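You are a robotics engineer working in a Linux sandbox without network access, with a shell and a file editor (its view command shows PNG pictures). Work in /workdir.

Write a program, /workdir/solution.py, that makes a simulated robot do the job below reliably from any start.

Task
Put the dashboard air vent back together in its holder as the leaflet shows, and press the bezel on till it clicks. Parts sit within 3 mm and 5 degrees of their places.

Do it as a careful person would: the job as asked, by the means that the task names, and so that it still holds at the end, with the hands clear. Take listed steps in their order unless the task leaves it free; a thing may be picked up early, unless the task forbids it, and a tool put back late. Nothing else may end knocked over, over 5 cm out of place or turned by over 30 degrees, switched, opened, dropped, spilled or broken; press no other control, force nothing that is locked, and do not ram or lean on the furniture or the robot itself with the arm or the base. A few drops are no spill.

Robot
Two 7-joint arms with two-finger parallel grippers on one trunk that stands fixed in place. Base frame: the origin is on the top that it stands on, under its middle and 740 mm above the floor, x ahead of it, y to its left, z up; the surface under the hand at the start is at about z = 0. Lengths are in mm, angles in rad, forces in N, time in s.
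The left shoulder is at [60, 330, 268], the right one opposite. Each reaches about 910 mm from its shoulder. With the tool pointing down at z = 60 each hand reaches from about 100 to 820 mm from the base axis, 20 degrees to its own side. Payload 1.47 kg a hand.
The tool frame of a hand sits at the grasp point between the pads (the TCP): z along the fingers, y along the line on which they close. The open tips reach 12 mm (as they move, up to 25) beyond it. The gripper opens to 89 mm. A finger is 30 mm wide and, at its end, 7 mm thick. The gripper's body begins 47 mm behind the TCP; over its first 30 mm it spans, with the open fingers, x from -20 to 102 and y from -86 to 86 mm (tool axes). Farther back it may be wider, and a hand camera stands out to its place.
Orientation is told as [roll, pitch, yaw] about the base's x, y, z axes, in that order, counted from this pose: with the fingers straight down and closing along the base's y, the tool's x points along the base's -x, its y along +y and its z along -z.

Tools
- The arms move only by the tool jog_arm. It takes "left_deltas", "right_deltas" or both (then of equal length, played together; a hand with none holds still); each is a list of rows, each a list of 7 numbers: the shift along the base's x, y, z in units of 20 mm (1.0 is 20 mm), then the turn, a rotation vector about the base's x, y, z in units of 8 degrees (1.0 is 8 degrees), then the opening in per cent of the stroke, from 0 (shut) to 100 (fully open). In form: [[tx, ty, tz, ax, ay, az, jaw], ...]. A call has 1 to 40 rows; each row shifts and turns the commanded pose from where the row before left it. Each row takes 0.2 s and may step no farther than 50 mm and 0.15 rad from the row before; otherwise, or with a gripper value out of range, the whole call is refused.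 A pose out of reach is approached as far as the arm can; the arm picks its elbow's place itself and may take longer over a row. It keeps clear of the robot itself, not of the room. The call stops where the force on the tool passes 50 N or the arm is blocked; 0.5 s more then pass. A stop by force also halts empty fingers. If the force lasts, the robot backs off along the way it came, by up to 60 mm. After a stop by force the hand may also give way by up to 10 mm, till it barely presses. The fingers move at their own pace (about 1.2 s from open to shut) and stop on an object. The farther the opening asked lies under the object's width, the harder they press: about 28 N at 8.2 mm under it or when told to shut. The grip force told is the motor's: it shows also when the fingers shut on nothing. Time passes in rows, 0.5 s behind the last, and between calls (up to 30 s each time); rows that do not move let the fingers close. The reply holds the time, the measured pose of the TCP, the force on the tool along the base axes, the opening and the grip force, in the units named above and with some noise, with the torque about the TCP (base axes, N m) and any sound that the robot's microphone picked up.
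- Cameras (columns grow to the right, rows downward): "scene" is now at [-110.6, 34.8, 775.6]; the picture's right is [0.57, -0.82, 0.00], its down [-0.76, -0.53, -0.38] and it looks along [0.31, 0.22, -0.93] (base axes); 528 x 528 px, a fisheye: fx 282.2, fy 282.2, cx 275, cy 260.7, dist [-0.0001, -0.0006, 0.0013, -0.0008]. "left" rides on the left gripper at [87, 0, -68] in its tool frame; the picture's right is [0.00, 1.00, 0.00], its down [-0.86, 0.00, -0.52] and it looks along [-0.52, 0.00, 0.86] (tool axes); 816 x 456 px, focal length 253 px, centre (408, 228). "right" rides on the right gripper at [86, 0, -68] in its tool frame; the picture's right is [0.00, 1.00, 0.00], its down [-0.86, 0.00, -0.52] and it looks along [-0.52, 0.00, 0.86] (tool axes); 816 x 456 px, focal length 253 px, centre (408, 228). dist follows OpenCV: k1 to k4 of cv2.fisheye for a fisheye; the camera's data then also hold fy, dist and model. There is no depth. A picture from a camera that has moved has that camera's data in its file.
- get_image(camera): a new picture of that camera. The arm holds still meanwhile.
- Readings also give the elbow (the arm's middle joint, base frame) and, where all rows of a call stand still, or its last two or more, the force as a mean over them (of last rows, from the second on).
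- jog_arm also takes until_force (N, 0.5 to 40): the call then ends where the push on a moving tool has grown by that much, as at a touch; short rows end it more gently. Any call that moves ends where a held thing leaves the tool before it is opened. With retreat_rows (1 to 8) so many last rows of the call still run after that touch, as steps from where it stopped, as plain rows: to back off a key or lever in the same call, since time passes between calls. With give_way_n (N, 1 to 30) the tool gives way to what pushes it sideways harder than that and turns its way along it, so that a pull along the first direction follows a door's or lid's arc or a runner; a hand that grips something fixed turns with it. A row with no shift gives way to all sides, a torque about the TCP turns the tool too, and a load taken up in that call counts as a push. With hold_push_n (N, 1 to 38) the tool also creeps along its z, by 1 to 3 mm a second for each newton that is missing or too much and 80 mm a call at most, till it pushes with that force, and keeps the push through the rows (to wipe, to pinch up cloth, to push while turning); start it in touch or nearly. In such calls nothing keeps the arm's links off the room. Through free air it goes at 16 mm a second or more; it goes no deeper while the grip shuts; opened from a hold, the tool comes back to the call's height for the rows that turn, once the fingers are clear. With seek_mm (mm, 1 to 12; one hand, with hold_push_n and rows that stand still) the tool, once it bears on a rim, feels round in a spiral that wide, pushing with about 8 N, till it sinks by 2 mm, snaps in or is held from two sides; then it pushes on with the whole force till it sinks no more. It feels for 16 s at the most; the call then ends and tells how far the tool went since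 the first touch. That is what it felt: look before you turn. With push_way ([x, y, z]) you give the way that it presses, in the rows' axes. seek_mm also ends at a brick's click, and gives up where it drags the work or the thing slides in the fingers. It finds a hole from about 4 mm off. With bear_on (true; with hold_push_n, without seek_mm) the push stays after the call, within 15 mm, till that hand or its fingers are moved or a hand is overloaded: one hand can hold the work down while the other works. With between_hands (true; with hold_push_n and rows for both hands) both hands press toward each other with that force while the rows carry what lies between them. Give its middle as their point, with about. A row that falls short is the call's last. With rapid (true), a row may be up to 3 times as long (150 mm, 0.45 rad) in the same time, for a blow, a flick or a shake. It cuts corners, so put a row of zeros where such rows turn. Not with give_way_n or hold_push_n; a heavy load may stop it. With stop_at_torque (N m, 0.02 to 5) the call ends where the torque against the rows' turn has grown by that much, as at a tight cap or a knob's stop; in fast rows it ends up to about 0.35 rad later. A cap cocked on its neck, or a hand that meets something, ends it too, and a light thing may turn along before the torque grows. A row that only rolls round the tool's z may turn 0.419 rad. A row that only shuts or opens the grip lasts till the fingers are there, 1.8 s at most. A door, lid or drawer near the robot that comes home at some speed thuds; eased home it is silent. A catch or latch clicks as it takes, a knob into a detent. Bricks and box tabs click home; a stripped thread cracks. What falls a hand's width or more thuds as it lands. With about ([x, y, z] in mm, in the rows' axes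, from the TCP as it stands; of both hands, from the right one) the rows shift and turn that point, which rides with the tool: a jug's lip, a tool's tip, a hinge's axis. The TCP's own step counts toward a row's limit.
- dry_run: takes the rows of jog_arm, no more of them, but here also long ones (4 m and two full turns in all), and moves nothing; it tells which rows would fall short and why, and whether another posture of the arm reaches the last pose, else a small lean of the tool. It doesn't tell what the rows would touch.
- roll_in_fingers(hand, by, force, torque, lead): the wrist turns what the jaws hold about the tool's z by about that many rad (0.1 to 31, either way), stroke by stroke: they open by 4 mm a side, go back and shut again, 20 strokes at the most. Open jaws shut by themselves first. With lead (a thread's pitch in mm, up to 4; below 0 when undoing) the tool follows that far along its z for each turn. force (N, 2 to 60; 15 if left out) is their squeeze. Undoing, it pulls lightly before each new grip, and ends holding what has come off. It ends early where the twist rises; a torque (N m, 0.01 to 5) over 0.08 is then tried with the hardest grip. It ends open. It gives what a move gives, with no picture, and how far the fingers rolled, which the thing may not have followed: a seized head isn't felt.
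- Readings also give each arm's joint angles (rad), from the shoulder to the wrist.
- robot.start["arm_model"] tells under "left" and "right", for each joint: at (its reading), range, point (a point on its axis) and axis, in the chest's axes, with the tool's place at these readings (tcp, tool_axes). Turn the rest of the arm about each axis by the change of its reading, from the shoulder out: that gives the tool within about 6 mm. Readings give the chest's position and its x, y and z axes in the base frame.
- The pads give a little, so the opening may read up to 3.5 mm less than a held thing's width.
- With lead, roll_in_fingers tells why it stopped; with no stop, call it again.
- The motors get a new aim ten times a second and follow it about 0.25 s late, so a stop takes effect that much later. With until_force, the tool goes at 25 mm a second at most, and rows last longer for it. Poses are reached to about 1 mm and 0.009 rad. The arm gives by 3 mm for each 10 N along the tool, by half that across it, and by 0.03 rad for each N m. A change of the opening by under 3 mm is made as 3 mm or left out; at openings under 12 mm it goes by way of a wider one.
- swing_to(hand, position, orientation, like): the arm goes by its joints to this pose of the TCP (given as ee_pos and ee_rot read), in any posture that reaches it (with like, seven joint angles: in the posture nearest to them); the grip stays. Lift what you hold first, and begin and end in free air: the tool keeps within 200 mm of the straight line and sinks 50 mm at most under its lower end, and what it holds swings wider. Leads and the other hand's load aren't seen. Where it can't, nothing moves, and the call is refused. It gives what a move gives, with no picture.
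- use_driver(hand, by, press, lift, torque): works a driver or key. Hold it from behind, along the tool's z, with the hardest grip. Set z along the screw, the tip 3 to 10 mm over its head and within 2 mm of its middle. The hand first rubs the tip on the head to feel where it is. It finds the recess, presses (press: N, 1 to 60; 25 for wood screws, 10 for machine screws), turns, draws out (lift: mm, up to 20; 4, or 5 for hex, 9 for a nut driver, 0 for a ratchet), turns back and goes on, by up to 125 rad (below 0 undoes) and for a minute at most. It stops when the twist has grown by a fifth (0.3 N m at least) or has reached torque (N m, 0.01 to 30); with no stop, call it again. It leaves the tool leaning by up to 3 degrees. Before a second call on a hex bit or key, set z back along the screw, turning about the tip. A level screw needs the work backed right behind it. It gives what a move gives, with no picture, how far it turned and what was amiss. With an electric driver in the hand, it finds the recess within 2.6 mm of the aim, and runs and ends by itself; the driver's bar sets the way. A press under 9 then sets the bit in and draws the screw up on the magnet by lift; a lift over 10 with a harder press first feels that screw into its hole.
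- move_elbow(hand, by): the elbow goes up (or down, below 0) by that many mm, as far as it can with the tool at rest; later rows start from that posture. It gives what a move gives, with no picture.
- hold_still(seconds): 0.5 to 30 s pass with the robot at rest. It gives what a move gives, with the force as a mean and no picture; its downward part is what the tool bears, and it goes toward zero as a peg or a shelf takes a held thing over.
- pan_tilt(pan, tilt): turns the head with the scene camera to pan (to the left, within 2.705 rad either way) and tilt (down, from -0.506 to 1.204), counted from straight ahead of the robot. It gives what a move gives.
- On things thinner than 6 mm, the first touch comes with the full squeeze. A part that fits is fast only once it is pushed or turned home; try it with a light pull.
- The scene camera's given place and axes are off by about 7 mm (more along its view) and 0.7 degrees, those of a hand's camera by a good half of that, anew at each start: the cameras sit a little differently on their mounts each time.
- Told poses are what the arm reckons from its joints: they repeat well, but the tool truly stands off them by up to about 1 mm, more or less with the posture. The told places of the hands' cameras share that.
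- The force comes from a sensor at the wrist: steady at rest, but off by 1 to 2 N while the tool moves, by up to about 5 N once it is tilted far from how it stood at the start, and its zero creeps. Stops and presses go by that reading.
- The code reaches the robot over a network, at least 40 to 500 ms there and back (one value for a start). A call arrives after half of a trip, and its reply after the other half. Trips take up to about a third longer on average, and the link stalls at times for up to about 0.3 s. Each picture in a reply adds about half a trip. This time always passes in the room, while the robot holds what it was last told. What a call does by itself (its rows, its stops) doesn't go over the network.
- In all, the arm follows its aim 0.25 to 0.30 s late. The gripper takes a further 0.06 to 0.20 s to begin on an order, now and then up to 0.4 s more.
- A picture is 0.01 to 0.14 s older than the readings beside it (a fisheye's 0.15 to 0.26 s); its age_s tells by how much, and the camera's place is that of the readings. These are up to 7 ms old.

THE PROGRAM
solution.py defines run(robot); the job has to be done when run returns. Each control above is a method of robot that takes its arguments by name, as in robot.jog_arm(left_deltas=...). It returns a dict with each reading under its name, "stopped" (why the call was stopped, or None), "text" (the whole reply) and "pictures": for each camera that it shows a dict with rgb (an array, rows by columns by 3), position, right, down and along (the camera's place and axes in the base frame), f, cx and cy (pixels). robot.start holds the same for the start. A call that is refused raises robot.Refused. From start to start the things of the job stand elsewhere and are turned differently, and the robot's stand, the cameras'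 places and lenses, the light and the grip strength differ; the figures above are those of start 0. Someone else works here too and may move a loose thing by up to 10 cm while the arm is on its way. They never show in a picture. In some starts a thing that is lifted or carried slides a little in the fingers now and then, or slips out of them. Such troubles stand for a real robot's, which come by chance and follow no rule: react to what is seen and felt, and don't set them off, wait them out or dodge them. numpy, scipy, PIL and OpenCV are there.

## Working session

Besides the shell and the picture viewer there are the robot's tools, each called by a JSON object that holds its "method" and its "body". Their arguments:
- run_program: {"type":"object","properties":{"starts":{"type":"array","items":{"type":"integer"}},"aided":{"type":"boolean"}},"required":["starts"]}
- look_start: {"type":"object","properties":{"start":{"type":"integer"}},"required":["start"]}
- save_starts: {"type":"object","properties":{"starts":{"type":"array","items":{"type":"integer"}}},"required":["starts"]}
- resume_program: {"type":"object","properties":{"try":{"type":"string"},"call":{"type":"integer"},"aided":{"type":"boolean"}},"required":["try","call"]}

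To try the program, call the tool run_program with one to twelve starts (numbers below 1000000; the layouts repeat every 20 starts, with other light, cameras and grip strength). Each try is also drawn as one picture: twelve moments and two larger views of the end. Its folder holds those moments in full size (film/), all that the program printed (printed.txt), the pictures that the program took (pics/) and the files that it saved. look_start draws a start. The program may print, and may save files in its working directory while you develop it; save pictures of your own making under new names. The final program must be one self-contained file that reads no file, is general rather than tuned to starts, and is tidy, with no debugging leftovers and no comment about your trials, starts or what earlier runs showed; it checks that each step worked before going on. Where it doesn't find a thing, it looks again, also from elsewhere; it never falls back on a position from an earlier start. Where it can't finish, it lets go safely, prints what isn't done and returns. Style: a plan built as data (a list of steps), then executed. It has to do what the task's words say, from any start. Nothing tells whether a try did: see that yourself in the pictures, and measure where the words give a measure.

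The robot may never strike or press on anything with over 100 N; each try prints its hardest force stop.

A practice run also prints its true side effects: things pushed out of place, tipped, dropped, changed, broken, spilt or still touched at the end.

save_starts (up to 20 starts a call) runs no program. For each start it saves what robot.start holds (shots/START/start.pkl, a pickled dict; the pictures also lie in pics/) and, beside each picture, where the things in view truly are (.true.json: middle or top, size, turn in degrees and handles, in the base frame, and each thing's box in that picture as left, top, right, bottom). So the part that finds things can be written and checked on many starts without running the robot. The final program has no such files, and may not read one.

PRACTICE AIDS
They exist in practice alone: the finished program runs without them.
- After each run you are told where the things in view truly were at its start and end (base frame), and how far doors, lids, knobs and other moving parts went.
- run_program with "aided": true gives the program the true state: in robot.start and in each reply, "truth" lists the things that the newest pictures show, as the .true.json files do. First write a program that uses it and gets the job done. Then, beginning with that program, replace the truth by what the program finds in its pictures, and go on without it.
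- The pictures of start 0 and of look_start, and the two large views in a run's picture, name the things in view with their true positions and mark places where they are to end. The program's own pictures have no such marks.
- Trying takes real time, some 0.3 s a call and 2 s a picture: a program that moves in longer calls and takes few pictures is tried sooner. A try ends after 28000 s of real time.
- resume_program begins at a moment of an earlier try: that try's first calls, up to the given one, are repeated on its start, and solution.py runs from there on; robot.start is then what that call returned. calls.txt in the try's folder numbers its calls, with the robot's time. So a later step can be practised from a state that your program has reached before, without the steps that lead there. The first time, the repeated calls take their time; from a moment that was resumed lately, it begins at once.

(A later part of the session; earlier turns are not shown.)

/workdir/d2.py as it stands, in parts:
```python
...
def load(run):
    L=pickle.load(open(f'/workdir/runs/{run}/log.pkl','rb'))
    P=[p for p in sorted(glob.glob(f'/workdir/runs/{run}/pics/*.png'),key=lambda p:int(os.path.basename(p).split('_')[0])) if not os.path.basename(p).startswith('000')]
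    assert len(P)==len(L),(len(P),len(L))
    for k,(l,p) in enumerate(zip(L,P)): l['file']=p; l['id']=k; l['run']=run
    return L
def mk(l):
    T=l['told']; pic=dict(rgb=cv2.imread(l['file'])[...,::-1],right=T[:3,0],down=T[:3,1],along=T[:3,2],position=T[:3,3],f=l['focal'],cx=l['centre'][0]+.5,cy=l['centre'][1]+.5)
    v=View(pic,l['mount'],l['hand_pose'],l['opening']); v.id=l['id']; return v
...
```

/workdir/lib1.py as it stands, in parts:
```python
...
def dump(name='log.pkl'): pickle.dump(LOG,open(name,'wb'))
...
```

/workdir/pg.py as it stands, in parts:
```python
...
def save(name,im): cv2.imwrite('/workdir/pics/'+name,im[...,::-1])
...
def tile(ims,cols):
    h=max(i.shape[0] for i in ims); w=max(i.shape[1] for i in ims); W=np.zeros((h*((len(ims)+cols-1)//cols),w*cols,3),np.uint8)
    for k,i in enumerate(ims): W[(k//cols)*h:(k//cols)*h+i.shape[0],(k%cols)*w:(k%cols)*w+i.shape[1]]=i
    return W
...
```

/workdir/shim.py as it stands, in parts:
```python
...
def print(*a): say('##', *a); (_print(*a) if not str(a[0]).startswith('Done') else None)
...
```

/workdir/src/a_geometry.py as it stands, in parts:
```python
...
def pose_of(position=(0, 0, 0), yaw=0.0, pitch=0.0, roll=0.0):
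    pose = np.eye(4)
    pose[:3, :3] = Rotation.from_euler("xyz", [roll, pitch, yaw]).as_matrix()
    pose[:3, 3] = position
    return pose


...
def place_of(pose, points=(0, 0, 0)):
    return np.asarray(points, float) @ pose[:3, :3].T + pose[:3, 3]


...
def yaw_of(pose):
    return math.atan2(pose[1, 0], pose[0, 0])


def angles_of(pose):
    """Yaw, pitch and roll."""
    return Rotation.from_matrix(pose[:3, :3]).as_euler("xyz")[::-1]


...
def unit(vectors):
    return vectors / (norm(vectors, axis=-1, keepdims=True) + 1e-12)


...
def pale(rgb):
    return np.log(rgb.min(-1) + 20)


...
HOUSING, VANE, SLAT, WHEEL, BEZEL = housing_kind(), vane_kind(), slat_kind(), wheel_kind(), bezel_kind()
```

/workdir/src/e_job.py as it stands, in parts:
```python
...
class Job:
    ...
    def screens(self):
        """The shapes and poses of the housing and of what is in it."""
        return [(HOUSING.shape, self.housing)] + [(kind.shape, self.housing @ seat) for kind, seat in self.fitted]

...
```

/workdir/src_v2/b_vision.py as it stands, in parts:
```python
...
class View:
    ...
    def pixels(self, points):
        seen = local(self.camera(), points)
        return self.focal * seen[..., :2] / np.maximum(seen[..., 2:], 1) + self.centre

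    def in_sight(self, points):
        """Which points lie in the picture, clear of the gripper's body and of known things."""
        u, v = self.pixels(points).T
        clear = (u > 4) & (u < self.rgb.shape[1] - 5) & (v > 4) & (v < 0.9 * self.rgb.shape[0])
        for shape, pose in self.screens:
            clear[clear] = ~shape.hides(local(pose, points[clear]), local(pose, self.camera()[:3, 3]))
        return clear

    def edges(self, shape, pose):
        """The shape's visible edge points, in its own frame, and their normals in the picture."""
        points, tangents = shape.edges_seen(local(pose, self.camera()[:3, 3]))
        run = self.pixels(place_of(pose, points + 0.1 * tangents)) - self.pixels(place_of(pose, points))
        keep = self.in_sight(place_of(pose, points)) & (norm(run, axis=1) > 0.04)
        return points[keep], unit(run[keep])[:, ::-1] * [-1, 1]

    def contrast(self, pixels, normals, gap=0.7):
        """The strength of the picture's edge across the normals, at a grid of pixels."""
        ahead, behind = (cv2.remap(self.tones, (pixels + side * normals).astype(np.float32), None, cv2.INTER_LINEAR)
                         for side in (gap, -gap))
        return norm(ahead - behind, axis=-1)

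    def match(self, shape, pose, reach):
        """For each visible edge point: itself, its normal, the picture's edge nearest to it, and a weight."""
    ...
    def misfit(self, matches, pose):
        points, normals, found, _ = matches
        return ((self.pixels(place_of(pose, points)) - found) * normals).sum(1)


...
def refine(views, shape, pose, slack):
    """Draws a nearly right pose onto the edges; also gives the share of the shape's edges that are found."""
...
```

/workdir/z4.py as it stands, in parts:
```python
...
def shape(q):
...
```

```bash
cd /workdir && cat > f1.py <<'EOF'
from ds3 import *
C=[c for c in pickle.load(open('cases.pkl','rb')) if c['s']>0.45 and c['kind'] in('vane','slat')]
K={'vane':VANE,'slat':SLAT}
for c in C:
    kind=K[c['kind']]; views=[mk(l) for l in c['l']]; H=c['l'][1]['housing']
    for v in views: v.screens.append((HOUSING.shape,H))
    pose,s=refine(views,kind.shape,c['pose'],(0.3,0.3,0.3,0.01,0.003,0.003))
    X=[];hit=[];vi=[];A=[];W=[];P=[]
    for k,v in enumerate(views):
        m=v.match(kind.shape,pose,1.5)
        if not len(m[0]): continue
        run=unit(v.pixels(place_of(pose,m[0]+[0.1,0,0]))-v.pixels(place_of(pose,m[0])))
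        A.append(abs((run*m[1]).sum(1)))
        X.append(m[0]); hit.append((abs(v.misfit(m,pose))<0.8)&(m[3]>0.25)); vi.append(np.full(len(m[0]),k)); W.append(m[3]*(abs(v.misfit(m,pose))<0.8))
    if not X: continue
    X,hit,vi,W,A=map(np.concatenate,(X,hit,vi,W,A)); hl=62 if kind is VANE else 22.2
    c['raw']=(X,hit,vi,W,A)
    c['f']=dict(s=s,low=place_of(pose,kind.shape.points)[:,2].min(),flat=abs(pose[2,1])>0.7,w=W.mean())
pickle.dump(C,open('cases_f.pkl','wb'))
EOF
time python3 f1.py; cat > f2.py <<'EOF'
from ds3 import *
C=[c for c in pickle.load(open('cases_f.pkl','rb')) if 'f' in c]
for c in C:
    X,hit,vi,W,A=c['raw']; hl=62 if c['kind']=='vane' else 22.2
    def mean(k,a=hit): return a[k].mean() if k.sum()>5 else np.nan
    t=A>0.7
    c['f']['ends']=[mean(t&(X[:,0]*s>0)) for s in(-1,1)]
    c['f']['wends']=[mean(t&(X[:,0]*s>0),W) for s in(-1,1)]
    c['f']['mid']=mean(abs(X[:,0])<hl/4)
    c['f']['n']=int(t.sum())
    c['f']['k']=np.nanmin(c['f']['wends']+[1])
for real in (False,True):
  for wh in ('search','inspect'):
    rows=[c for c in C if (c['d']<7)==real and c['where']==wh]
    rows.sort(key=lambda c:c['f']['k']*(1 if real else -1))
    print('REAL' if real else 'FALSE',wh,len(rows))
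    for c in rows[:12]:
        f=c['f']; print(c['run'][:3],c['run'][9:],c['l'][1]['id'],c['kind'],c['pose'][:3,3].round(0),'flat' if f['flat'] else 'up','s%.2f w%.2f'%(f['s'],f['w']),np.array(f['ends']),np.array(f['wends']),'n',f['n'],'mid %.2f low %.0f'%(f['mid'],f['low']))
EOF
python3 f2.py
```

```text
FALSE search 48
019 1 46 vane [235. -16.  17.] up s0.73 w0.50 [0.47 0.51] [0.32 0.28] n 102 mid 0.70 low 1
019 8 113 vane [248. 390.  19.] up s0.69 w0.53 [0.41 0.89] [0.25 0.59] n 98 mid 0.06 low 4
019 8 229 slat [102. 304.   6.] flat s0.46 w0.31 [0.38 0.41] [0.23 0.29] n 152 mid 0.59 low -3
019 1 70 vane [242. -28.  19.] up s0.71 w0.47 [0.42 0.36] [0.22 0.2 ] n 102 mid 0.83 low 2
016 16 40 vane [201. 492.  19.] up s0.68 w0.50 [0.39 0.7 ] [0.2  0.45] n 100 mid 0.06 low 3
019 8 34 vane [ 344. -148.   19.] up s0.64 w0.45 [0.29 0.4 ] [0.19 0.21] n 96 mid 0.72 low 3
019 19 143 slat [294.  77.  11.] up s0.67 w0.46 [0.34 0.29] [0.19 0.18] n 125 mid 0.96 low -4
019 8 72 vane [ 278. -224.   11.] up s0.80 w0.54 [0.47 0.32] [0.29 0.18] n 86 mid 0.90 low -4
019 8 28 vane [ 344. -147.   19.] up s0.75 w0.52 [0.36 0.46] [0.18 0.24] n 103 mid 0.86 low 4
019 1 52 vane [235. -15.  19.] up s0.70 w0.47 [0.47 0.35] [0.31 0.17] n 99 mid 0.77 low 2
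019 8 70 vane [ 343. -154.   11.] up s0.85 w0.56 [0.65 0.35] [0.41 0.17] n 75 mid 0.97 low -4
019 19 175 slat [294. -89.  19.] up s0.63 w0.44 [0.3  0.32] [0.16 0.16] n 97 mid 0.78 low 3
FALSE inspect 31
016 3 81 slat [246.  68.  74.] up s0.76 w0.56 [ 1. nan] [0.88  nan] n 15 mid 0.47 low 59
016 3 73 slat [246.  68.  74.] up s0.50 w0.37 [0.62 0.71] [0.48 0.58] n 30 mid 0.34 low 60
016 3 76 slat [255.  68.  74.] up s0.57 w0.38 [nan 0.5] [ nan 0.35] n 92 mid 0.76 low 58
019 19 10 vane [211. 270.  54.] flat s0.48 w0.35 [0.88 0.56] [0.53 0.33] n 53 mid 0.50 low 41
018 10 35 slat [302.  91. 115.] up s0.42 w0.28 [ nan 0.59] [ nan 0.31] n 17 mid 0.52 low 94
019 1 37 vane [254.  84. 117.] up s0.48 w0.36 [ nan 0.31] [ nan 0.21] n 93 mid 0.68 low 97
019 5 81 vane [281. 151.  65.] up s0.72 w0.46 [0.38 0.35] [0.2  0.24] n 67 mid 0.80 low 49
019 5 78 vane [281. 151.  64.] up s0.73 w0.46 [0.31 0.31] [0.2  0.22] n 67 mid 0.82 low 49
016 16 10 vane [251. 182.  95.] up s0.49 w0.30 [0.73 0.29] [0.3  0.19] n 69 mid 0.50 low 76
018 10 35 slat [247.  70.  71.] up s0.73 w0.38 [0.33 0.75] [0.18 0.37] n 26 mid 0.40 low 56
019 5 84 vane [281. 151.  64.] up s0.69 w0.45 [0.38 0.35] [0.25 0.18] n 68 mid 0.77 low 48
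019 8 156 slat [318. 112. 115.] up s0.47 w0.27 [0.17 0.46] [0.17 0.24] n 75 mid 0.70 low 102
REAL search 132
019 19 50 slat [240. 535.  19.] up s0.80 w0.61 [0.55 0.33] [0.34 0.21] n 90 mid 1.00 low 1
018 19 46 slat [240. 535.  19.] up s0.81 w0.62 [0.62 0.35] [0.4  0.22] n 91 mid 0.97 low 2
019 19 63 slat [212. 453.   6.] flat s0.63 w0.47 [0.79 0.37] [0.57 0.26] n 177 mid 0.83 low 2
019 19 69 slat [142. 454.  19.] up s0.78 w0.58 [0.47 0.64] [0.26 0.39] n 94 mid 0.88 low 2
019 8 13 vane [210. -17.  28.] up s0.92 w0.70 [0.36 0.74] [0.26 0.51] n 79 mid 0.94 low 5
019 19 109 slat [228. 528.  11.] flat s0.82 w0.64 [0.39 0.84] [0.27 0.63] n 205 mid 1.00 low 3
019 19 31 slat [194. 539.  19.] up s0.78 w0.60 [0.7  0.46] [0.43 0.29] n 92 mid 0.95 low 3
018 16 59 slat [162. 532.  19.] up s0.78 w0.58 [0.74 0.46] [0.47 0.3 ] n 98 mid 0.86 low 3
018 16 14 vane [138. -19.  19.] up s0.95 w0.69 [0.58 0.78] [0.33 0.51] n 99 mid 1.00 low 3
019 19 37 slat [188. 455.  17.] up s0.83 w0.62 [0.6  0.55] [0.35 0.34] n 94 mid 1.00 low 1
018 19 53 slat [233. 452.  19.] up s0.84 w0.63 [0.64 0.58] [0.39 0.35] n 92 mid 1.00 low 3
019 19 57 slat [234. 452.  23.] up s0.73 w0.51 [0.51 0.54] [0.35 0.37] n 81 mid 0.70 low 7
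REAL inspect 76
018 19 11 vane [211. 265.  50.] up s0.89 w0.68 [0.64 0.25] [0.39 0.14] n 23 mid 0.88 low 34
018 16 42 slat [201. 318.  74.] up s0.74 w0.60 [0.25 0.72] [0.23 0.5 ] n 41 mid 0.75 low 59
018 16 70 slat [200. 276.  74.] up s0.78 w0.59 [0.43 0.92] [0.26 0.66] n 69 mid 0.67 low 59
016 3 11 vane [262. 165.  50.] up s0.93 w0.77 [0.6  0.33] [0.4  0.27] n 60 mid 1.00 low 34
018 19 36 slat [199. 317.  74.] up s0.79 w0.63 [0.38 0.42] [0.28 0.33] n 41 mid 0.78 low 58
018 16 56 slat [201. 297.  74.] up s0.75 w0.56 [0.59 0.74] [0.28 0.51] n 69 mid 0.80 low 59
019 19 73 slat [200. 233.  73.] up s0.81 w0.62 [0.72 0.54] [0.46 0.29] n 87 mid 0.84 low 57
018 16 11 vane [210. 265.  50.] up s0.91 w0.69 [0.44 0.57] [0.3  0.34] n 30 mid 0.99 low 34
016 16 84 slat [202. 234.  74.] up s0.73 w0.56 [0.69 0.51] [0.46 0.32] n 94 mid 0.78 low 58
019 19 54 slat [200. 317.  74.] up s0.80 w0.61 [0.5 0.6] [0.33 0.41] n 51 mid 0.81 low 58
019 8 17 vane [262. 166.  50.] up s0.90 w0.74 [0.51 0.8 ] [0.34 0.65] n 56 mid 0.94 low 35
016 2 18 vane [239. 165.  50.] up s0.78 w0.61 [0.54 0.6 ] [0.35 0.44] n 87 mid 0.83 low 35
real	0m28.540s
user	0m28.095s
sys	0m0.352s
```

```bash
cd /workdir && cat > f3.py <<'EOF'
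from ds3 import *
C=[c for c in pickle.load(open('cases.pkl','rb')) if c['s']>0.45 and c['kind'] in('vane','slat')]
K={'vane':VANE,'slat':SLAT}
for c in C:
    kind=K[c['kind']]; views=[mk(l) for l in c['l']]; H=c['l'][1]['housing']; hl=62 if kind is VANE else 22.2
    for v in views: v.screens.append((HOUSING.shape,H))
    pose,s=refine(views,kind.shape,c['pose'],(0.3,0.3,0.3,0.01,0.003,0.003))
    xs=np.arange(-hl-30,hl+30.1,1.0); prof=[]; eprof=[]
    for v in views:
        P=place_of(pose,np.c_[xs,0*xs,0*xs]); px=v.pixels(P).astype(np.float32)
        val=cv2.remap(pale(v.rgb),px[None],None,cv2.INTER_LINEAR)[0]; val[~v.in_sight(P)]=np.nan; prof.append(val)
        # long edges
        pts,n=v.edges(kind.shape,pose); k=abs(pts[:,0])<hl-3
        yz=np.unique(pts[k][:,1:].round(2),axis=0); E=[]
        for y,z in yz:
            Q=np.c_[xs,0*xs+y,0*xs+z]; P=place_of(pose,Q); px=v.pixels(P); nn=unit(np.gradient(px,axis=0))[:,::-1]*[-1,1]
            st=np.max([v.contrast((px+d*nn)[None],nn[None])[0] for d in(-0.5,0,0.5)],axis=0); st[~v.in_sight(P)]=np.nan; E.append(st)
        eprof.append(np.array(E))
    c['prof']=(xs,prof,eprof); c['f']=dict(s=s,low=place_of(pose,kind.shape.points)[:,2].min(),flat=abs(pose[2,1])>0.7)
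pickle.dump(C,open('cases_f.pkl','wb'))
EOF
time python3 f3.py; cat > f4.py <<'EOF'
from ds3 import *
import warnings,sys; warnings.simplefilter('ignore')
C=[c for c in pickle.load(open('cases_f.pkl','rb')) if 'f' in c]
for c in C:
    xs,prof,eprof=c['prof']; hl=62 if c['kind']=='vane' else 22.2
    ins=np.array_split(np.nonzero(abs(xs)<hl-2)[0],5); outs=[np.nonzero((s*xs>hl+7)&(s*xs<hl+22))[0] for s in(-1,1)]
    f=c['f']; p=prof[1]
    f['pin']=np.array([np.nanmean(p[k]) for k in ins]); f['pout']=np.array([np.nanmean(p[k]) for k in outs])
    f['paint']=np.nanmin(f['pin'])-np.nanmax(f['pout'])
    E=np.vstack([e for e in eprof if len(e)] or [xs*np.nan]); E=E/(E+2); e=np.nanmean(E,0)
    f['ein']=np.array([np.nanmean(e[k]) for k in ins]); f['eout']=np.array([np.nanmean(e[k]) for k in outs])
    f['edge']=np.nanmin(f['ein'])-np.nanmax(f['eout'])
key=sys.argv[1]
for real in (False,True):
  for wh in ('search','inspect'):
    rows=[c for c in C if (c['d']<7)==real and c['where']==wh and np.isfinite(c['f'][key]) and c['s']>0.55]
    rows.sort(key=lambda c:c['f'][key]*(1 if real else -1))
    print('REAL' if real else 'FALSE',wh,len(rows))
    for c in rows[:7]:
        f=c['f']; print(c['run'][:3],c['run'][9:],c['l'][1]['id'],c['kind'],c['pose'][:3,3].round(0),'flat' if f['flat'] else 'up','s%.2f paint %.2f edge %.2f'%(f['s'],f['paint'],f['edge']),*((f['pin'],f['pout']) if key=='paint' else (f['ein'],f['eout'])))
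EOF
python3 f4.py paint; python3 f4.py edge
```

```text
FALSE search 42
019 5 109 vane [ 282. -218.    2.] flat s0.55 paint 0.11 edge -0.14 [5.06 5.09 5.06 5.05 5.06] [4.94 4.79]
019 8 98 vane [ 278. -224.   24.] up s0.70 paint 0.09 edge -0.01 [5.11 5.11 5.1  5.13 5.2 ] [5.01 4.72]
019 8 58 vane [ 344. -148.   19.] up s0.74 paint 0.08 edge -0.07 [5.23 5.25 5.23 5.23 5.23] [4.71 5.14]
016 3 89 slat [319.  -7.  19.] up s0.60 paint 0.05 edge -0.01 [5.25 5.27 5.26 5.25 5.27] [5.2  4.83]
019 8 34 vane [ 344. -148.   19.] up s0.64 paint 0.04 edge -0.08 [5.34 5.34 5.31 5.27 5.22] [4.74 5.18]
019 1 58 vane [ 286. -240.   11.] up s0.78 paint 0.04 edge -0.04 [5.36 5.36 5.32 5.32 5.39] [5.28 4.91]
019 8 70 vane [ 343. -154.   11.] up s0.85 paint 0.04 edge -0.03 [4.97 4.98 4.96 4.96 4.95] [4.62 4.92]
FALSE inspect 9
019 8 10 vane [220.  89. 118.] up s0.52 paint 0.33 edge -0.02 [4.88 4.97 4.95 4.91 4.79] [ nan 4.46]
019 5 81 vane [281. 151.  65.] up s0.72 paint -0.11 edge 0.14 [ nan 4.64 4.57 4.65 4.71] [ nan 4.68]
019 5 78 vane [281. 151.  64.] up s0.73 paint -0.13 edge 0.12 [ nan 4.58 4.56 4.59 4.61] [nan 4.7]
016 3 76 slat [255.  68.  74.] up s0.57 paint -0.22 edge -0.07 [ nan 4.55  nan  nan  nan] [4.68 4.77]
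019 5 84 vane [281. 151.  64.] up s0.69 paint -0.53 edge 0.15 [4.15 4.25 4.44 4.47 4.69] [ nan 4.68]
016 3 81 slat [246.  68.  74.] up s0.76 paint -0.56 edge 0.16 [ nan  nan 4.11  nan  nan] [4.67 4.6 ]
016 3 73 slat [246.  68.  74.] up s0.50 paint -0.61 edge -0.02 [nan nan  4. nan nan] [4.56 4.61]
REAL search 132
019 1 82 vane [ 262. -102.    6.] flat s0.76 paint 0.11 edge 0.23 [5.61 5.61 5.6  5.53 5.42] [5.31 4.84]
018 10 66 slat [197. 348.  19.] up s0.89 paint 0.17 edge 0.42 [4.92 4.95 4.95 4.95 4.94] [4.43 4.75]
019 1 14 vane [226. -79.  19.] up s0.96 paint 0.22 edge 0.46 [5.62 5.61 5.61 5.61 5.61] [5.4  5.02]
018 16 7 vane [174.  -3.  19.] up s0.95 paint 0.25 edge 0.48 [5.61 5.61 5.61 5.61 5.61] [5.36 5.02]
016 16 31 vane [173.  -2.  19.] up s0.96 paint 0.28 edge 0.48 [5.59 5.6  5.6  5.6  5.6 ] [5.32 4.96]
016 16 19 vane [174.  -3.  19.] up s0.96 paint 0.28 edge 0.47 [5.62 5.62 5.62 5.61 5.6 ] [5.32 4.97]
018 15 14 vane [227.  24.  19.] up s0.96 paint 0.29 edge 0.45 [5.53 5.53 5.52 5.51 5.51] [5.22 4.97]
REAL inspect 76
018 19 50 slat [200. 296.  74.] up s0.79 paint -0.45 edge 0.50 [5.54 5.54 5.55 5.48 5.07] [5.52 4.48]
018 19 64 slat [200. 274.  74.] up s0.79 paint -0.44 edge 0.49 [5.38 5.47 5.46 5.42 5.03] [5.47 4.42]
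018 19 36 slat [199. 317.  74.] up s0.79 paint -0.39 edge 0.52 [5.55 5.55 5.52 5.51 5.01] [5.4  4.42]
018 16 70 slat [200. 276.  74.] up s0.78 paint -0.39 edge 0.44 [5.35 5.35 5.37 5.31 4.96] [5.35 4.4 ]
018 16 56 slat [201. 297.  74.] up s0.75 paint -0.37 edge 0.52 [5.47 5.37 5.38 5.42 5.02] [5.39 4.41]
019 19 54 slat [200. 317.  74.] up s0.80 paint -0.33 edge 0.48 [5.52 5.52 5.51 5.52 5.05] [5.39 4.43]
018 16 42 slat [201. 318.  74.] up s0.74 paint -0.33 edge 0.54 [5.62 5.62 5.61 5.61 5.24] [5.57 4.58]
FALSE search 42
019 5 97 vane [166. -66.  24.] up s0.61 paint -0.40 edge 0.11 [0.5  0.5  0.5  0.52 0.36] [0.26 0.05]
019 5 94 vane [166. -80.  18.] up s0.56 paint -0.13 edge 0.05 [0.65 0.65 0.55 0.5  0.49] [0.44 0.21]
019 5 39 vane [167. -65.  13.] up s0.81 paint -0.04 edge 0.05 [0.56 0.55 0.55 0.56 0.5 ] [0.45 0.12]
019 5 88 vane [169. -60.  24.] up s0.68 paint -0.03 edge 0.03 [0.49 0.47 0.48 0.5  0.43] [0.4  0.05]
019 19 187 slat [278. -73.  13.] up s0.65 paint -0.38 edge 0.00 [0.48 0.46 0.42 0.4  0.41] [0.04 0.39]
019 8 96 vane [ 343. -154.   11.] up s0.85 paint -0.01 edge -0.00 [0.49 0.49 0.49 0.49 0.5 ] [0.18 0.49]
019 1 70 vane [242. -28.  19.] up s0.71 paint 0.02 edge -0.00 [0.47 0.48 0.48 0.5  0.45] [0.09 0.45]
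FALSE inspect 9
018 10 35 slat [299.  74.  68.] up s0.58 paint -0.74 edge 0.19 [0.47 0.48 0.34 0.3  0.26] [ nan 0.07]
016 3 81 slat [246.  68.  74.] up s0.76 paint -0.56 edge 0.16 [0.66 0.5  0.41 0.55 0.5 ] [0.25 0.14]
019 5 84 vane [281. 151.  64.] up s0.69 paint -0.53 edge 0.15 [0.42 0.46 0.46 0.44 0.44] [0.18 0.27]
019 5 81 vane [281. 151.  65.] up s0.72 paint -0.11 edge 0.14 [0.43 0.47 0.46 0.44 0.43] [0.18 0.29]
019 5 78 vane [281. 151.  64.] up s0.73 paint -0.13 edge 0.12 [0.41 0.45 0.44 0.43 0.42] [0.2 0.3]
016 3 73 slat [246.  68.  74.] up s0.50 paint -0.61 edge -0.02 [0.37 0.32 0.22 0.37 0.39] [0.14 0.24]
019 8 10 vane [220.  89. 118.] up s0.52 paint 0.33 edge -0.02 [0.17 0.26 0.24 0.26 0.21] [0.12 0.19]
REAL search 132
019 1 82 vane [ 262. -102.    6.] flat s0.76 paint 0.11 edge 0.23 [0.7  0.72 0.69 0.6  0.42] [0.18 0.17]
019 1 26 vane [260. -77.   6.] flat s0.87 paint 0.35 edge 0.33 [0.68 0.71 0.71 0.73 0.72] [0.34 0.08]
019 1 20 vane [260. -77.   6.] flat s0.87 paint 0.33 edge 0.36 [0.7  0.71 0.71 0.72 0.71] [0.34 0.08]
019 19 57 slat [234. 452.  23.] up s0.73 paint 0.30 edge 0.39 [0.52 0.51 0.51 0.5  0.49] [0.1  0.03]
016 3 79 slat [198. 354.  19.] up s0.83 paint 0.68 edge 0.41 [0.62 0.54 0.55 0.59 0.62] [0.13 0.06]
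018 10 66 slat [197. 348.  19.] up s0.89 paint 0.17 edge 0.42 [0.59 0.54 0.52 0.53 0.59] [0.11 0.06]
016 3 71 slat [198. 354.  19.] up s0.80 paint 0.71 edge 0.43 [0.62 0.55 0.55 0.57 0.6 ] [0.12 0.06]
REAL inspect 76
016 16 63 vane [188. 265.  50.] up s0.95 paint 0.03 edge 0.14 [0.62 0.62 0.64 0.65 0.63] [0.08 0.48]
018 16 18 vane [188. 265.  50.] up s0.96 paint 0.03 edge 0.15 [0.67 0.64 0.64 0.64 0.62] [0.06 0.47]
018 19 18 vane [189. 265.  50.] up s0.94 paint 0.07 edge 0.19 [0.62 0.61 0.6  0.61 0.6 ] [0.04 0.42]
018 19 11 vane [211. 265.  50.] up s0.89 paint 0.15 edge 0.19 [0.63 0.63 0.54 0.59 0.66] [0.06 0.36]
018 15 18 vane [239. 265.  50.] up s0.95 paint 0.63 edge 0.20 [0.7  0.68 0.68 0.7  0.7 ] [0.08 0.48]
018 15 11 vane [260. 266.  50.] up s0.91 paint 0.36 edge 0.20 [0.71 0.71 0.69 0.7  0.71] [0.07 0.5 ]
016 2 18 vane [239. 165.  50.] up s0.78 paint 0.86 edge 0.20 [0.66 0.66 0.67 0.68 0.67] [0.08 0.46]
real	0m42.756s
user	0m42.147s
sys	0m0.417s
```

```bash
cd /workdir && cat > g1.py <<'EOF'
from ds3 import *
C=[c for c in pickle.load(open('cases.pkl','rb')) if c['s']>0.55 and c['kind'] in('vane','slat') and c['d']<7 and abs(c['pose'][2,1])>0.4]
seen=[];ims=[]
for c in C:
    if any(r==c['run'] and norm(p-c['pose'][:3,3])<6 for r,p in seen): continue
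    seen.append((c['run'],c['pose'][:3,3]))
    v=mk(c['l'][1]); p=c['pose']; fl=pose_of((*place_of(p,(0,0,-4))[:2],3),yaw_of(p))
    x,y=np.meshgrid(np.arange(-110,110,0.5),np.arange(70,-70,-0.5))
    px=v.pixels(place_of(fl,np.dstack([x,y,0*x]))).astype(np.float32)
    im=cv2.remap(v.rgb,px,None,cv2.INTER_LINEAR).astype(np.uint8).copy()
    cv2.putText(im,'%s %d %s'%(c['run'],v.id,np.round(np.degrees(angles_of(p))[1:])),(3,14),0,0.5,(255,255,0),1); ims.append(im)
print(len(ims)); save('a.png',tile(ims,4))
EOF
python3 g1.py
```

```text
9
```

View /workdir/pics/a.png

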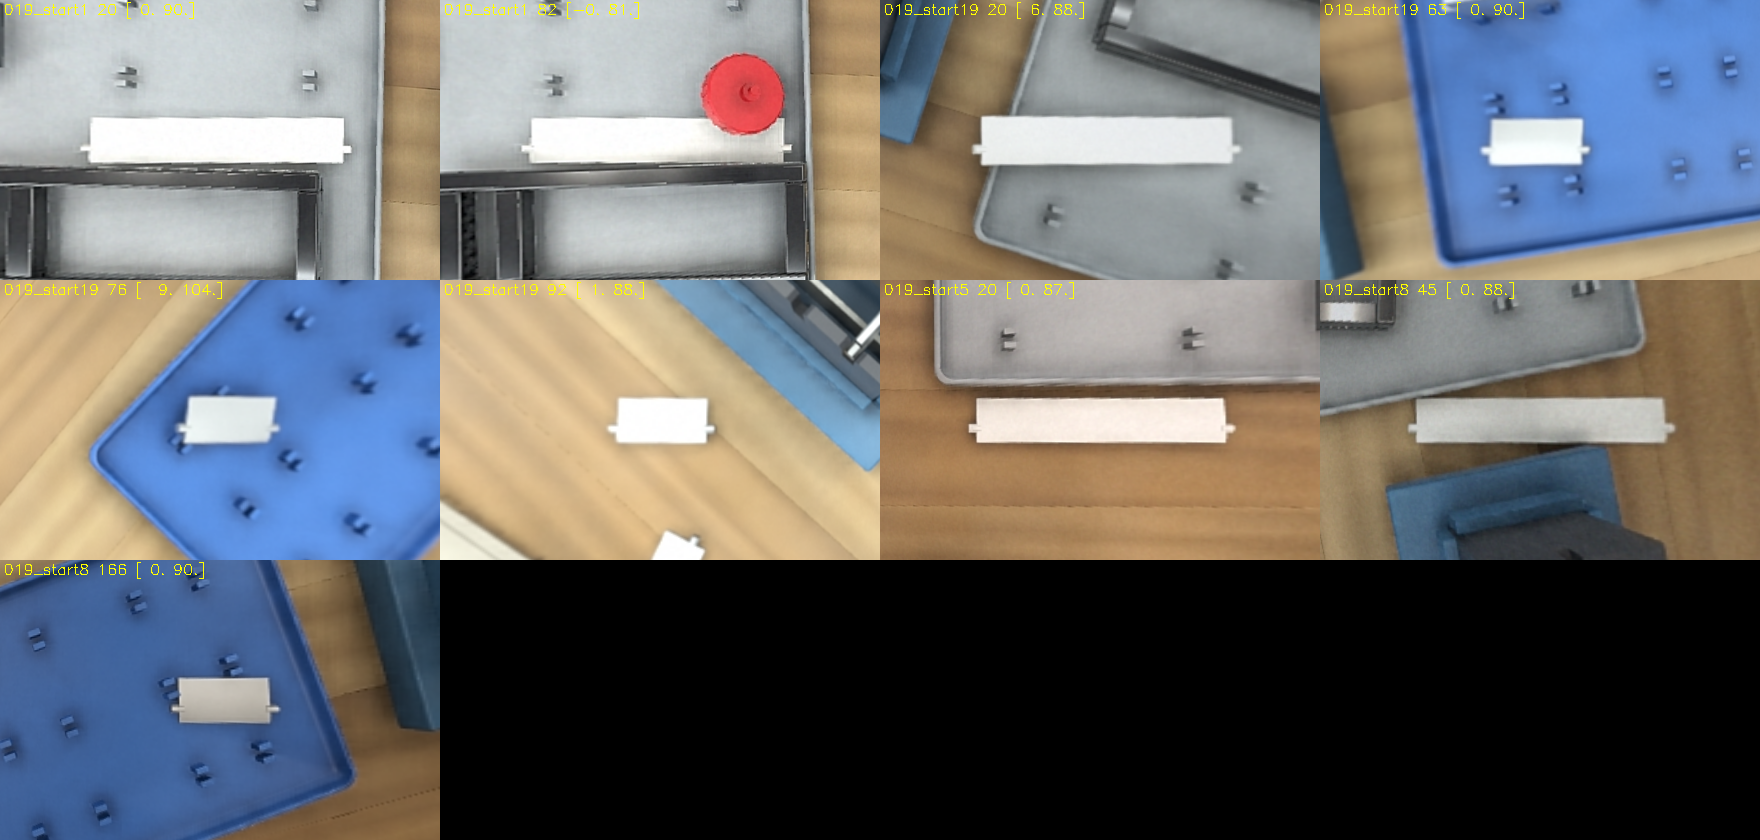

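```bash
cd /workdir && for f in runs/01[0-8]_*/out.txt; do grep -B4 -H "slipped" $f | grep -v "fit see\|detect\|examine" | cut -c1-190; done | head -60; cat exp_drop.py | head -40
```

```text
runs/014_start10/out.txt-  47.3   fit pick [7] vane moved [-0.6  0.3  0. ] [ 182.  -104.2   15. ] y103.0 p0.0 r0.0 s0.86 | true [182.0, -105.0, 15.0] y-77.0 t0
runs/014_start10/out.txt-  50.6     feel ok [ 182.2 -104.    40.3] err [-0.3  0.4 -0.7] F [ 0.   0.5 -0.1]
runs/014_start10/out.txt-  52.3     grip call 29 0 -> 3.2 q [ 1.3 -0.3 -0.3  3.  -0.2  0.5 -0.6]
runs/014_start10/out.txt-  55.8     ! call 31 stopped in row 5 (right hand): the held thing left the tool; the commanded pose is now the measured one
runs/014_start10/out.txt:  55.8 ## the part slipped out of the fingers; trying again
runs/014_start3/out.txt- 296.9   fit pick [53] slat moved [0.  0.5 0. ] [202.1 353.9  15. ] y94.0 p0.0 r0.0 s0.80 | true [202.0, 353.0, 15.0] y-86.0 t0
runs/014_start3/out.txt- 299.4     feel ok [202.  354.5  40.3] err [ 0.1  0.9 -0.1] F [-0.2  0.1  0.2]
runs/014_start3/out.txt- 300.7     grip call 209 0 -> 3.2 q [ 1.4 -0.8 -1.2  3.   2.1 -0.8 -0.2]
runs/014_start3/out.txt- 302.2     ! call 210 stopped in row 3 (left hand): the held thing left the tool; the commanded pose is now the measured one
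runs/014_start3/out.txt: 302.2 ## the part slipped out of the fingers; trying again
runs/016_start3/out.txt- 253.5   fit pick [40] slat moved [-0.2  0.2  0. ] [287.9 359.5  19. ] y94.1 p0.0 r0.0 s0.82 | true [288.0, 359.0, 15.0] y-86.0 t0
runs/016_start3/out.txt- 255.9     feel ok [288.5 359.3  40.6] ypr [-86.    0.2  -0.2] err [ 0.6 -1.2  0.5] F [-0.5  0.3  0.5]
runs/016_start3/out.txt- 257.2     grip call 149 0 -> 3.2 q [ 1.7 -0.6 -1.5  2.7  2.2 -0.7 -0.5]
runs/016_start3/out.txt- 258.7     ! call 150 stopped in row 3 (left hand): the held thing left the tool; the commanded pose is now the measured one
runs/016_start3/out.txt: 258.7 ## Trying again, as the part slipped out of the fingers
runs/018_start10/out.txt- 260.5   fit pick [33] slat moved [-0.1 -0.1  0. ] [244.9 348.9  19. ] y91.3 p0.0 r0.0 s0.69 | true [245.0, 349.0, 15.0] y-89.0 t0
runs/018_start10/out.txt- 263.3     feel ok [245.9 349.1  41. ] ypr [-88.7   0.2  -0.2] err [ 0.7 -0.   0. ] F [ 0.2 -0.2  0.4]
runs/018_start10/out.txt- 265.1     grip call 134 0 -> 3.2 q [ 0.8 -0.  -0.9  2.7  3.1 -0.5 -1.6]
runs/018_start10/out.txt- 267.8     ! call 137 stopped in row 1 (left hand): the held thing left the tool; the commanded pose is now the measured one
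runs/018_start10/out.txt: 267.8 ## Trying again, as the part slipped out of the fingers
--
runs/018_start10/out.txt- 656.9   fit pick [81] bezel moved [-0.6  0.1  0. ] [ 301.3 -112.6   11. ] y103.2 p0.0 r0.0 s0.67 | true [300.0, -113.0, 11.0] y-77.0 t0
runs/018_start10/out.txt- 660.0     feel STOP [ 301.4 -112.2   30.3] ypr [-76.9   0.1   0.1] err [-0.3  0.4  1.5] F [0.1 0.6 0.6]
runs/018_start10/out.txt- 662.0     grip call 343 0 -> 60.0 q [-0.3 -0.1  1.1  2.8  0.1  0.4 -1.2]
runs/018_start10/out.txt- 665.5     ! call 346 stopped in row 4 (right hand): the held thing left the tool; the commanded pose is now the measured one
runs/018_start10/out.txt: 665.5 ## Trying again, as the part slipped out of the fingers
--
runs/018_start10/out.txt- 705.3   fit pick [87] bezel moved [ 0.8 -0.4  0. ] [ 301.6 -111.9   11. ] y-76.3 p0.0 r0.0 s0.72 | true [301.0, -112.0, 11.0] y-76.0 t0
runs/018_start10/out.txt- 708.2     feel ok [ 302.  -112.    30.3] ypr [-76.1  -0.2   0.4] err [0.6 0.2 1.7] F [-0.3  0.3  3.5]
runs/018_start10/out.txt- 710.2     grip call 365 0 -> 60.0 q [ 0.2 -0.   0.5  2.8  0.   0.4 -1.1]
runs/018_start10/out.txt- 713.9     ! call 368 stopped in row 5 (right hand): the held thing left the tool; the commanded pose is now the measured one
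runs/018_start10/out.txt: 713.9 ## Trying again, as the part slipped out of the fingers
runs/018_start16/out.txt- 165.1   fit pick [26] slat moved [-0.7  0.4  0. ] [200.9 531.6  19. ] y90.0 p0.0 r0.0 s0.81 | true [200.0, 532.0, 15.0] y-90.0 t0
runs/018_start16/out.txt- 167.3     feel ok [201.4 531.9  40.5] ypr [-90.   -0.1   0.1] err [1.9 0.6 0.1] F [0.4 0.3 0. ]
runs/018_start16/out.txt- 168.5     grip call 102 0 -> 3.2 q [ 0.9 -0.6 -1.6  2.6  2.1 -0.8 -1.4]
runs/018_start16/out.txt- 170.1     ! call 103 stopped in row 3 (left hand): the held thing left the tool; the commanded pose is now the measured one
runs/018_start16/out.txt: 170.1 ## Trying again, as the part slipped out of the fingers

# ======== drop experiment (development)
def _things(name): return [t for t in _ST['truth'] if name in t['name']]
def _drops(job):
    rng = np.random.default_rng(int(abs(job.robot.start['right_ee_pos'][0] * 1000 + job.robot.start['left_ee_pos'][1] * 77)) % 100000)
    known = {}
    def note():
        for t in _ST['truth']:
            if t['name'] in ('silver slat', 'white vane', 'red thumb wheel', 'black bezel'): known[(t['name'], tuple(t['centre']))] = t
    for side, kinds in (('right', [(VANE, 'vane'), (WHEEL, 'wheel'), (BEZEL, 'bezel')]), ('left', [(SLAT, 'slat')])):
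        arm = job.take_turn(side)
        dx, dy = PART_LOOKOUTS[side][0]
        look = stance(job.housing[0, 3] + dx, job.housing[1, 3] + dy, 200, -PI / 2)
        arm.travel(look, WIDE); arm.look()
        todo = [(k, t) for k, n in kinds for t in _things(n)]
        for kind, t in todo:
            c = np.array(t['centre'], float); yaw = nearest(math.radians(t['yaw']) + (PI / 2 if kind is WHEEL else 0), EASY_YAW, PI)
            try:
                arm.travel(stance(c[0], c[1], c[2] + kind.depth + 27, yaw), kind.opening - (2 if kind is BEZEL else 0))
                if not arm.go(arm.corrected(stance(c[0], c[1], c[2] + kind.depth, yaw)), 5, touch=4) and kind is not BEZEL: say('blocked', t['name']); continue
                w = arm.grip(0)
                if abs(w - kind.width) > 1.5: arm.grip(kind.opening); say('missed'); continue
                a = arm.aim.copy(); b = a.copy(); b[2] += 20; c2 = a.copy(); c2[2] = CARRY
                d = stance(*job.housing[:2, 3], CARRY, nearest(yaw_of(job.housing) + (PI / 2 if kind in (SLAT, WHEEL) else 0), EASY_YAW - 0.3, PI))
                up = arm.rows(a, b, 7) + arm.rows(b, c2, 20); over = arm.rows(c2, d, 40)
                if rng.random() < 0.55: k = rng.integers(3, len(up) + 1); rows = up[:k]; tail = up[k:k + 2]
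                else: k = rng.integers(0, len(over) + 1); arm.jog(up); rows = over[:k]; tail = over[k:k + 2]
                o = 100 * (kind.width + 14) / WIDE
                rows = rows + [r[:6] + [o] for r in tail] + [[0] * 6 + [o]] * 4
                arm.opening = kind.width + 14
                arm.jog(rows); arm.aim = arm.state(arm.aim[3] if len(rows) < 3 else (a[3] + d[3]) / 2 if arm.read('ee_pos')[2] > 140 else a[3])
                say('dropped', t['name'], t['centre'], 'hand', arm.aim[:3], arm.reply['stopped'])
                arm.rise(LOOK); arm.travel(np.r_[arm.aim[:2], LOOK + 30, arm.aim[3:]], WIDE); arm.look()
            except Trouble as e: say('trouble', e)
        for dx, dy in PART_LOOKOUTS[side][:3]:
            spot = job.housing[:2, 3] + (dx, dy) - arm.base
            spot = arm.base + spot * max(1, 190 / np.linalg.norm(spot))
            arm.travel(stance(*spot, 200, -PI / 2), WIDE); arm.look()
            if (dx, dy) == PART_LOOKOUTS[side][0]: seen = [t for k, n in kinds for t in _things(n)]
            else: seen += [t for k, n in kinds for t in _things(n) if all(np.linalg.norm(np.array(t['centre']) - u['centre']) > 3 for u in seen)]
```

```bash
cd /workdir && grep -n "PICK slat rest 1\|PICK vane rest 1" -A4 runs/019_start19/out.txt | cut -c1-200 | head -60; sed -n 1,5p runs/019_start19/calls.txt
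```

```text
41: 152.5   PICK vane rest 1 [175.4  55.2  13.4] y-72.3 p5.9 r88.5
42- 160.6   fit pick [21] vane moved [-0.4 -0.   0.1] [175.1  55.6  13.5] y-72.3 p5.9 r88.5 s0.89 | true [179.0, 56.0, 12.0] y-72.0 t90
43- 162.8     feel ok [179.8  55.4  33.8] ypr [-72.4   5.7   0.1] err [0.7 0.2 0.9] F [0.5 0.1 0. ]
44- 164.0     grip call 90 0 -> 22.0 q [ 0.4  0.2  0.8  2.6 -0.2  0.4 -0.5]
45- 169.9   fit see_held [22] vane moved [ 0.3  0.  -0.1] [189.6 265.  116.6] y-90.0 p-0.0 r64.7 s0.74 | true [192.0, 265.0, 113.0] y-90.0 t65
--
132: 423.1   PICK slat rest 1 [212.4 453.    6. ] y76.4 p0.0 r90.0
133- 437.3   fit pick [64] slat moved [-0.6 -0.   0.5] [212.7 452.3   6. ] y76.8 p0.0 r90.0 s0.75 | true [209.0, 454.0, 6.0] y-103.0 t86
134- 439.7     feel STOP [223.2 449.2  25.1] ypr [167.    0.    0.2] err [ 1.7 -1.9  3.2] F [-0.2 -0.4  0.2]
135- 441.1     grip call 253 0 -> 52.1 q [ 1.4 -0.2 -1.9  2.7  2.8 -0.4  2.8]
136- 444.6     ! call 256 heard: thud
--
161: 518.5   PICK slat rest 1 [228.  527.1  11. ] y-140.9 p9.2 r103.7
162- 528.9   fit pick [77] slat moved [ 0.3  0.  -0.3] [227.9 526.7  11.1] y-141.6 p9.4 r103.6 s0.72 | true [230.0, 524.0, 12.0] y-140.0 t105
163- 530.9     feel STOP [218.5 531.9  38.4] ypr [-51.5   0.1   9.4] err [-0.4 -0.9 12.3] F [-0.1 -0.3  2.1]
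164- 530.9 ## Trying again, as the fingers did not get round the slat
165- 537.6   fit see_housing [78, 79] housing moved [-0.4 -0.3  0. ] [200.2 249.4   0. ] y-90.3 p0.0 r0.0 s0.66 | true [201.0, 250.0, 51.0] y-90.0 t0
--
175: 558.5   PICK slat rest 1 [228.9 527.1  10.2] y-140.9 p8.3 r100.3
176- 568.0   fit pick [83] slat moved [ 0.5  0.  -0.7] [228.9 526.2  10.3] y-142.0 p8.5 r100.2 s0.51 | true [231.0, 525.0, 12.0] y-140.0 t105
177- 569.9     feel STOP [219.2 532.2  37.6] ypr [-51.6   0.    8.1] err [-2.1 -0.6 11.4] F [-0.4 -0.6  1.3]
178- 569.9 ## Trying again, as the fingers did not get round the slat
179- 576.6   fit see_housing [84, 85] housing moved [-0.   0.2  0. ] [200.4 249.4   0. ] y-90.3 p0.0 r0.0 s0.64 | true [201.0, 250.0, 51.0] y-90.0 t0
--
193: 612.1   PICK slat rest 1 [304.8 265.3   0.7] y131.9 p1.3 r88.0
194- 622.0   fit pick [93] slat moved [-0.3  0.  -1.5] [304.  264.1   0.6] y132.4 p1.4 r88.1 s0.63 | true [302.0, 263.0, 2.0] y132.0 t86
195- 624.4     feel STOP [312.2 272.2  22.2] ypr [-138.     0.     1.6] err [1.9 1.5 5.6] F [-0.5 -0.6  1.4]
196- 624.4 ## Trying again, as the fingers did not get round the slat
197- 631.2   fit see_housing [94, 95] housing moved [-0.1  0.1  0. ] [200.4 249.5   0. ] y-90.3 p0.0 r0.0 s0.70 | true [201.0, 250.0, 51.0] y-90.0 t0
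--
211: 669.8   PICK slat rest 1 [305.  265.8   3.9] y132.4 p6.3 r85.2
212- 679.5   fit pick [103] slat moved [ 0.3 -0.   1.9] [306.1 267.3   4. ] y136.9 p6.7 r85.7 s0.56 | true [302.0, 263.0, 2.0] y132.0 t86
213- 681.9     feel STOP [311.9 276.2  24.7] ypr [-134.    -0.1    6.1] err [-0.9  1.2  5. ] F [-0.3 -0.2  1.3]
214- 683.6     grip call 370 0 -> 0.0 q [ 2.2 -0.3 -1.8  2.6  2.5 -0.4 -1.5]
215- 686.1     grip call 371 61 -> 60.8 q [ 2.2 -0.3 -1.8  2.6  2.5 -0.4 -1.5]
1 1.4 s jog_arm
2 6.8 s swing_to
3 8.1 s jog_arm
4 9.6 s swing_to
5 11.3 s jog_arm
```

```bash
cd /workdir && sed -n '45,56p;135,146p' runs/019_start19/out.txt | cut -c1-220; grep -n " 60[0-9]\.\| 61[0-9]\.\| 62[0-9]\." runs/019_start19/calls.txt | head -20; grep -n "PICK vane rest 1" -B1 -A3 runs/019_start5/out.txt | head -8 | cut -c1-200
```

```text
 169.9   fit see_held [22] vane moved [ 0.3  0.  -0.1] [189.6 265.  116.6] y-90.0 p-0.0 r64.7 s0.74 | true [192.0, 265.0, 113.0] y-90.0 t65
 169.9   fit see_housing [22] housing moved [ 0.2 -0.3  0. ] [199.9 250.3   0. ] y-90.1 p0.0 r0.0 s0.78 | true [200.0, 250.0, 51.0] y-90.0 t0
 172.1     feel ok [201.6 265.7 112.7] ypr [-90.2  -0.1 -25.4] err [ 0.7 -0.4  0.4] F [0.4 0.  0. ]
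 174.7     feel STOP [201.8 266.3  97.6] ypr [-90.2  -0.1 -25.4] err [1.1 0.2 2. ] F [0.9 0.  0.2]
 175.7     grip call 99 28.2 -> 27.6 q [ 0.7  0.9  0.8  1.4 -0.2  1.2 -0.2]
 183.3   fit see_housing [23, 24] housing moved [0.1 0.7 0. ] [200.6 250.2   0. ] y-90.1 p0.0 r0.0 s0.78 | true [201.0, 250.0, 51.0] y-90.0 t0
 183.3   examine [23, 24] vane [189.8 264.6  50. ] y-90.1 p0.0 r0.0 s0.90 | true [190.0, 265.0, 46.0] y-90.0 t0
 183.3 ## Done: lay in vane 2
 200.4   calibrate 4 [-5.   0.6  6.1 -0.6  0.3  0.2] [200.3 249.7   0. ] y-90.2 p0.0 r0.0
 208.6   detect 29 slat [194.9 539.   19. ] y85.3 p0.0 r0.0 s0.93; [187.8 454.7  19. ] y85.3 p0.0 r0.0 s0.90; [149.9 542.9  19. ] y85.3 p0.0 r0.0 s0.86; [232.6 450.8  19. ] y85.0 p0.0 r0.0 s0.71 | true [194.0, 539.0, 15.
 215.9   detect 31 slat [194.5 538.5  19. ] y85.3 p0.0 r0.0 s0.85 | true [194.0, 539.0, 15.0] y-95.0 t0
 215.9   examine [30, 31] slat [194.3 538.9  19. ] y85.2 p0.0 r0.0 s0.77 | true [194.0, 539.0, 15.0] y-95.0 t0
 441.1     grip call 253 0 -> 52.1 q [ 1.4 -0.2 -1.9  2.7  2.8 -0.4  2.8]
 444.6     ! call 256 heard: thud
 444.6     ! call 256 stopped in row 6 (left hand): the held thing left the tool; the commanded pose is now the measured one
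 444.6 ## Trying again, as the part slipped out of the fingers
 455.1   fit see_housing [65, 66] housing moved [0.1 0.7 0. ] [201.2 249.1   0. ] y-90.4 p0.0 r0.0 s0.71 | true [201.0, 250.0, 51.0] y-90.0 t0
 455.1   examine [65, 66] slat [201.7 232.8  80. ] y-1.1 p0.3 r62.7 s0.29 | true [201.0, 212.0, 70.0] y180.0 t0
 455.1   detect 66 slat  
 455.1   detect 66 slat  
 464.9   detect 67 slat [229.  526.8   6. ] y-142.1 p0.0 r90.0 s0.69; [142.3 453.6  19. ] y85.2 p0.0 r0.0 s0.65; [124.3 443.7   6. ] y-94.9 p0.0 r90.0 s0.42; [121.4 349.5  19. ] y90.4 p0.0 r0.0 s0.37 | true [230.0, 524.0
 472.5   detect 69 slat [142.1 453.7  19. ] y84.9 p0.0 r0.0 s0.80; [126.2 439.5   6. ] y-94.8 p0.0 r90.0 s0.53 | true [143.0, 454.0, 15.0] y-94.0 t0
 472.5   examine [68, 69] slat [141.9 454.   19. ] y84.6 p0.0 r0.0 s0.80 | true [143.0, 454.0, 15.0] y-94.0 t0
 472.5   PICK slat rest 0 [141.9 454.   19. ] y84.6 p0.0 r0.0
332:332 600.0 s get_image
333:333 606.0 s jog_arm
334:334 606.1 s get_image
335:335 609.4 s jog_arm
336:336 609.5 s get_image
337:337 612.1 s jog_arm
338:338 612.1 s get_image
339:339 614.5 s dry_run
340:340 617.6 s jog_arm
341:341 622.0 s jog_arm
342:342 622.1 s get_image
343:343 624.4 s jog_arm
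344:344 626.9 s jog_arm
345:345 628.5 s jog_arm
346:346 628.5 s get_image
38- 144.4   examine [19, 20] vane [144.6 -79.9   2.9] y-89.8 p0.4 r86.6 s0.98 | true [148.0, -81.0, 2.0] y-90.0 t86
39: 144.4   PICK vane rest 1 [144.6 -79.9   2.9] y-89.8 p0.4 r86.6
40- 152.6   fit pick [21] vane moved [-0.2 -0.  -0.1] [144.7 -79.6   2.9] y-89.8 p0.4 r86.6 s0.87 | true [148.0, -81.0, 2.0] y-90.0 t86
41- 154.5     feel STOP [148.4 -79.7  37.3] ypr [-89.8   0.2   0.4] err [ 0.1 -0.3 14.1] F [-0.3  0.   1.4]
42- 154.5 ## Trying again, as the fingers did not get round the vane
--
64- 232.7   examine [31, 32] vane [144.3 -80.    2.4] y-89.8 p0.3 r85.9 s0.98 | true [148.0, -81.0, 2.0] y-90.0 t86
65: 232.7   PICK vane rest 1 [144.3 -80.    2.4] y-89.8 p0.3 r85.9
```

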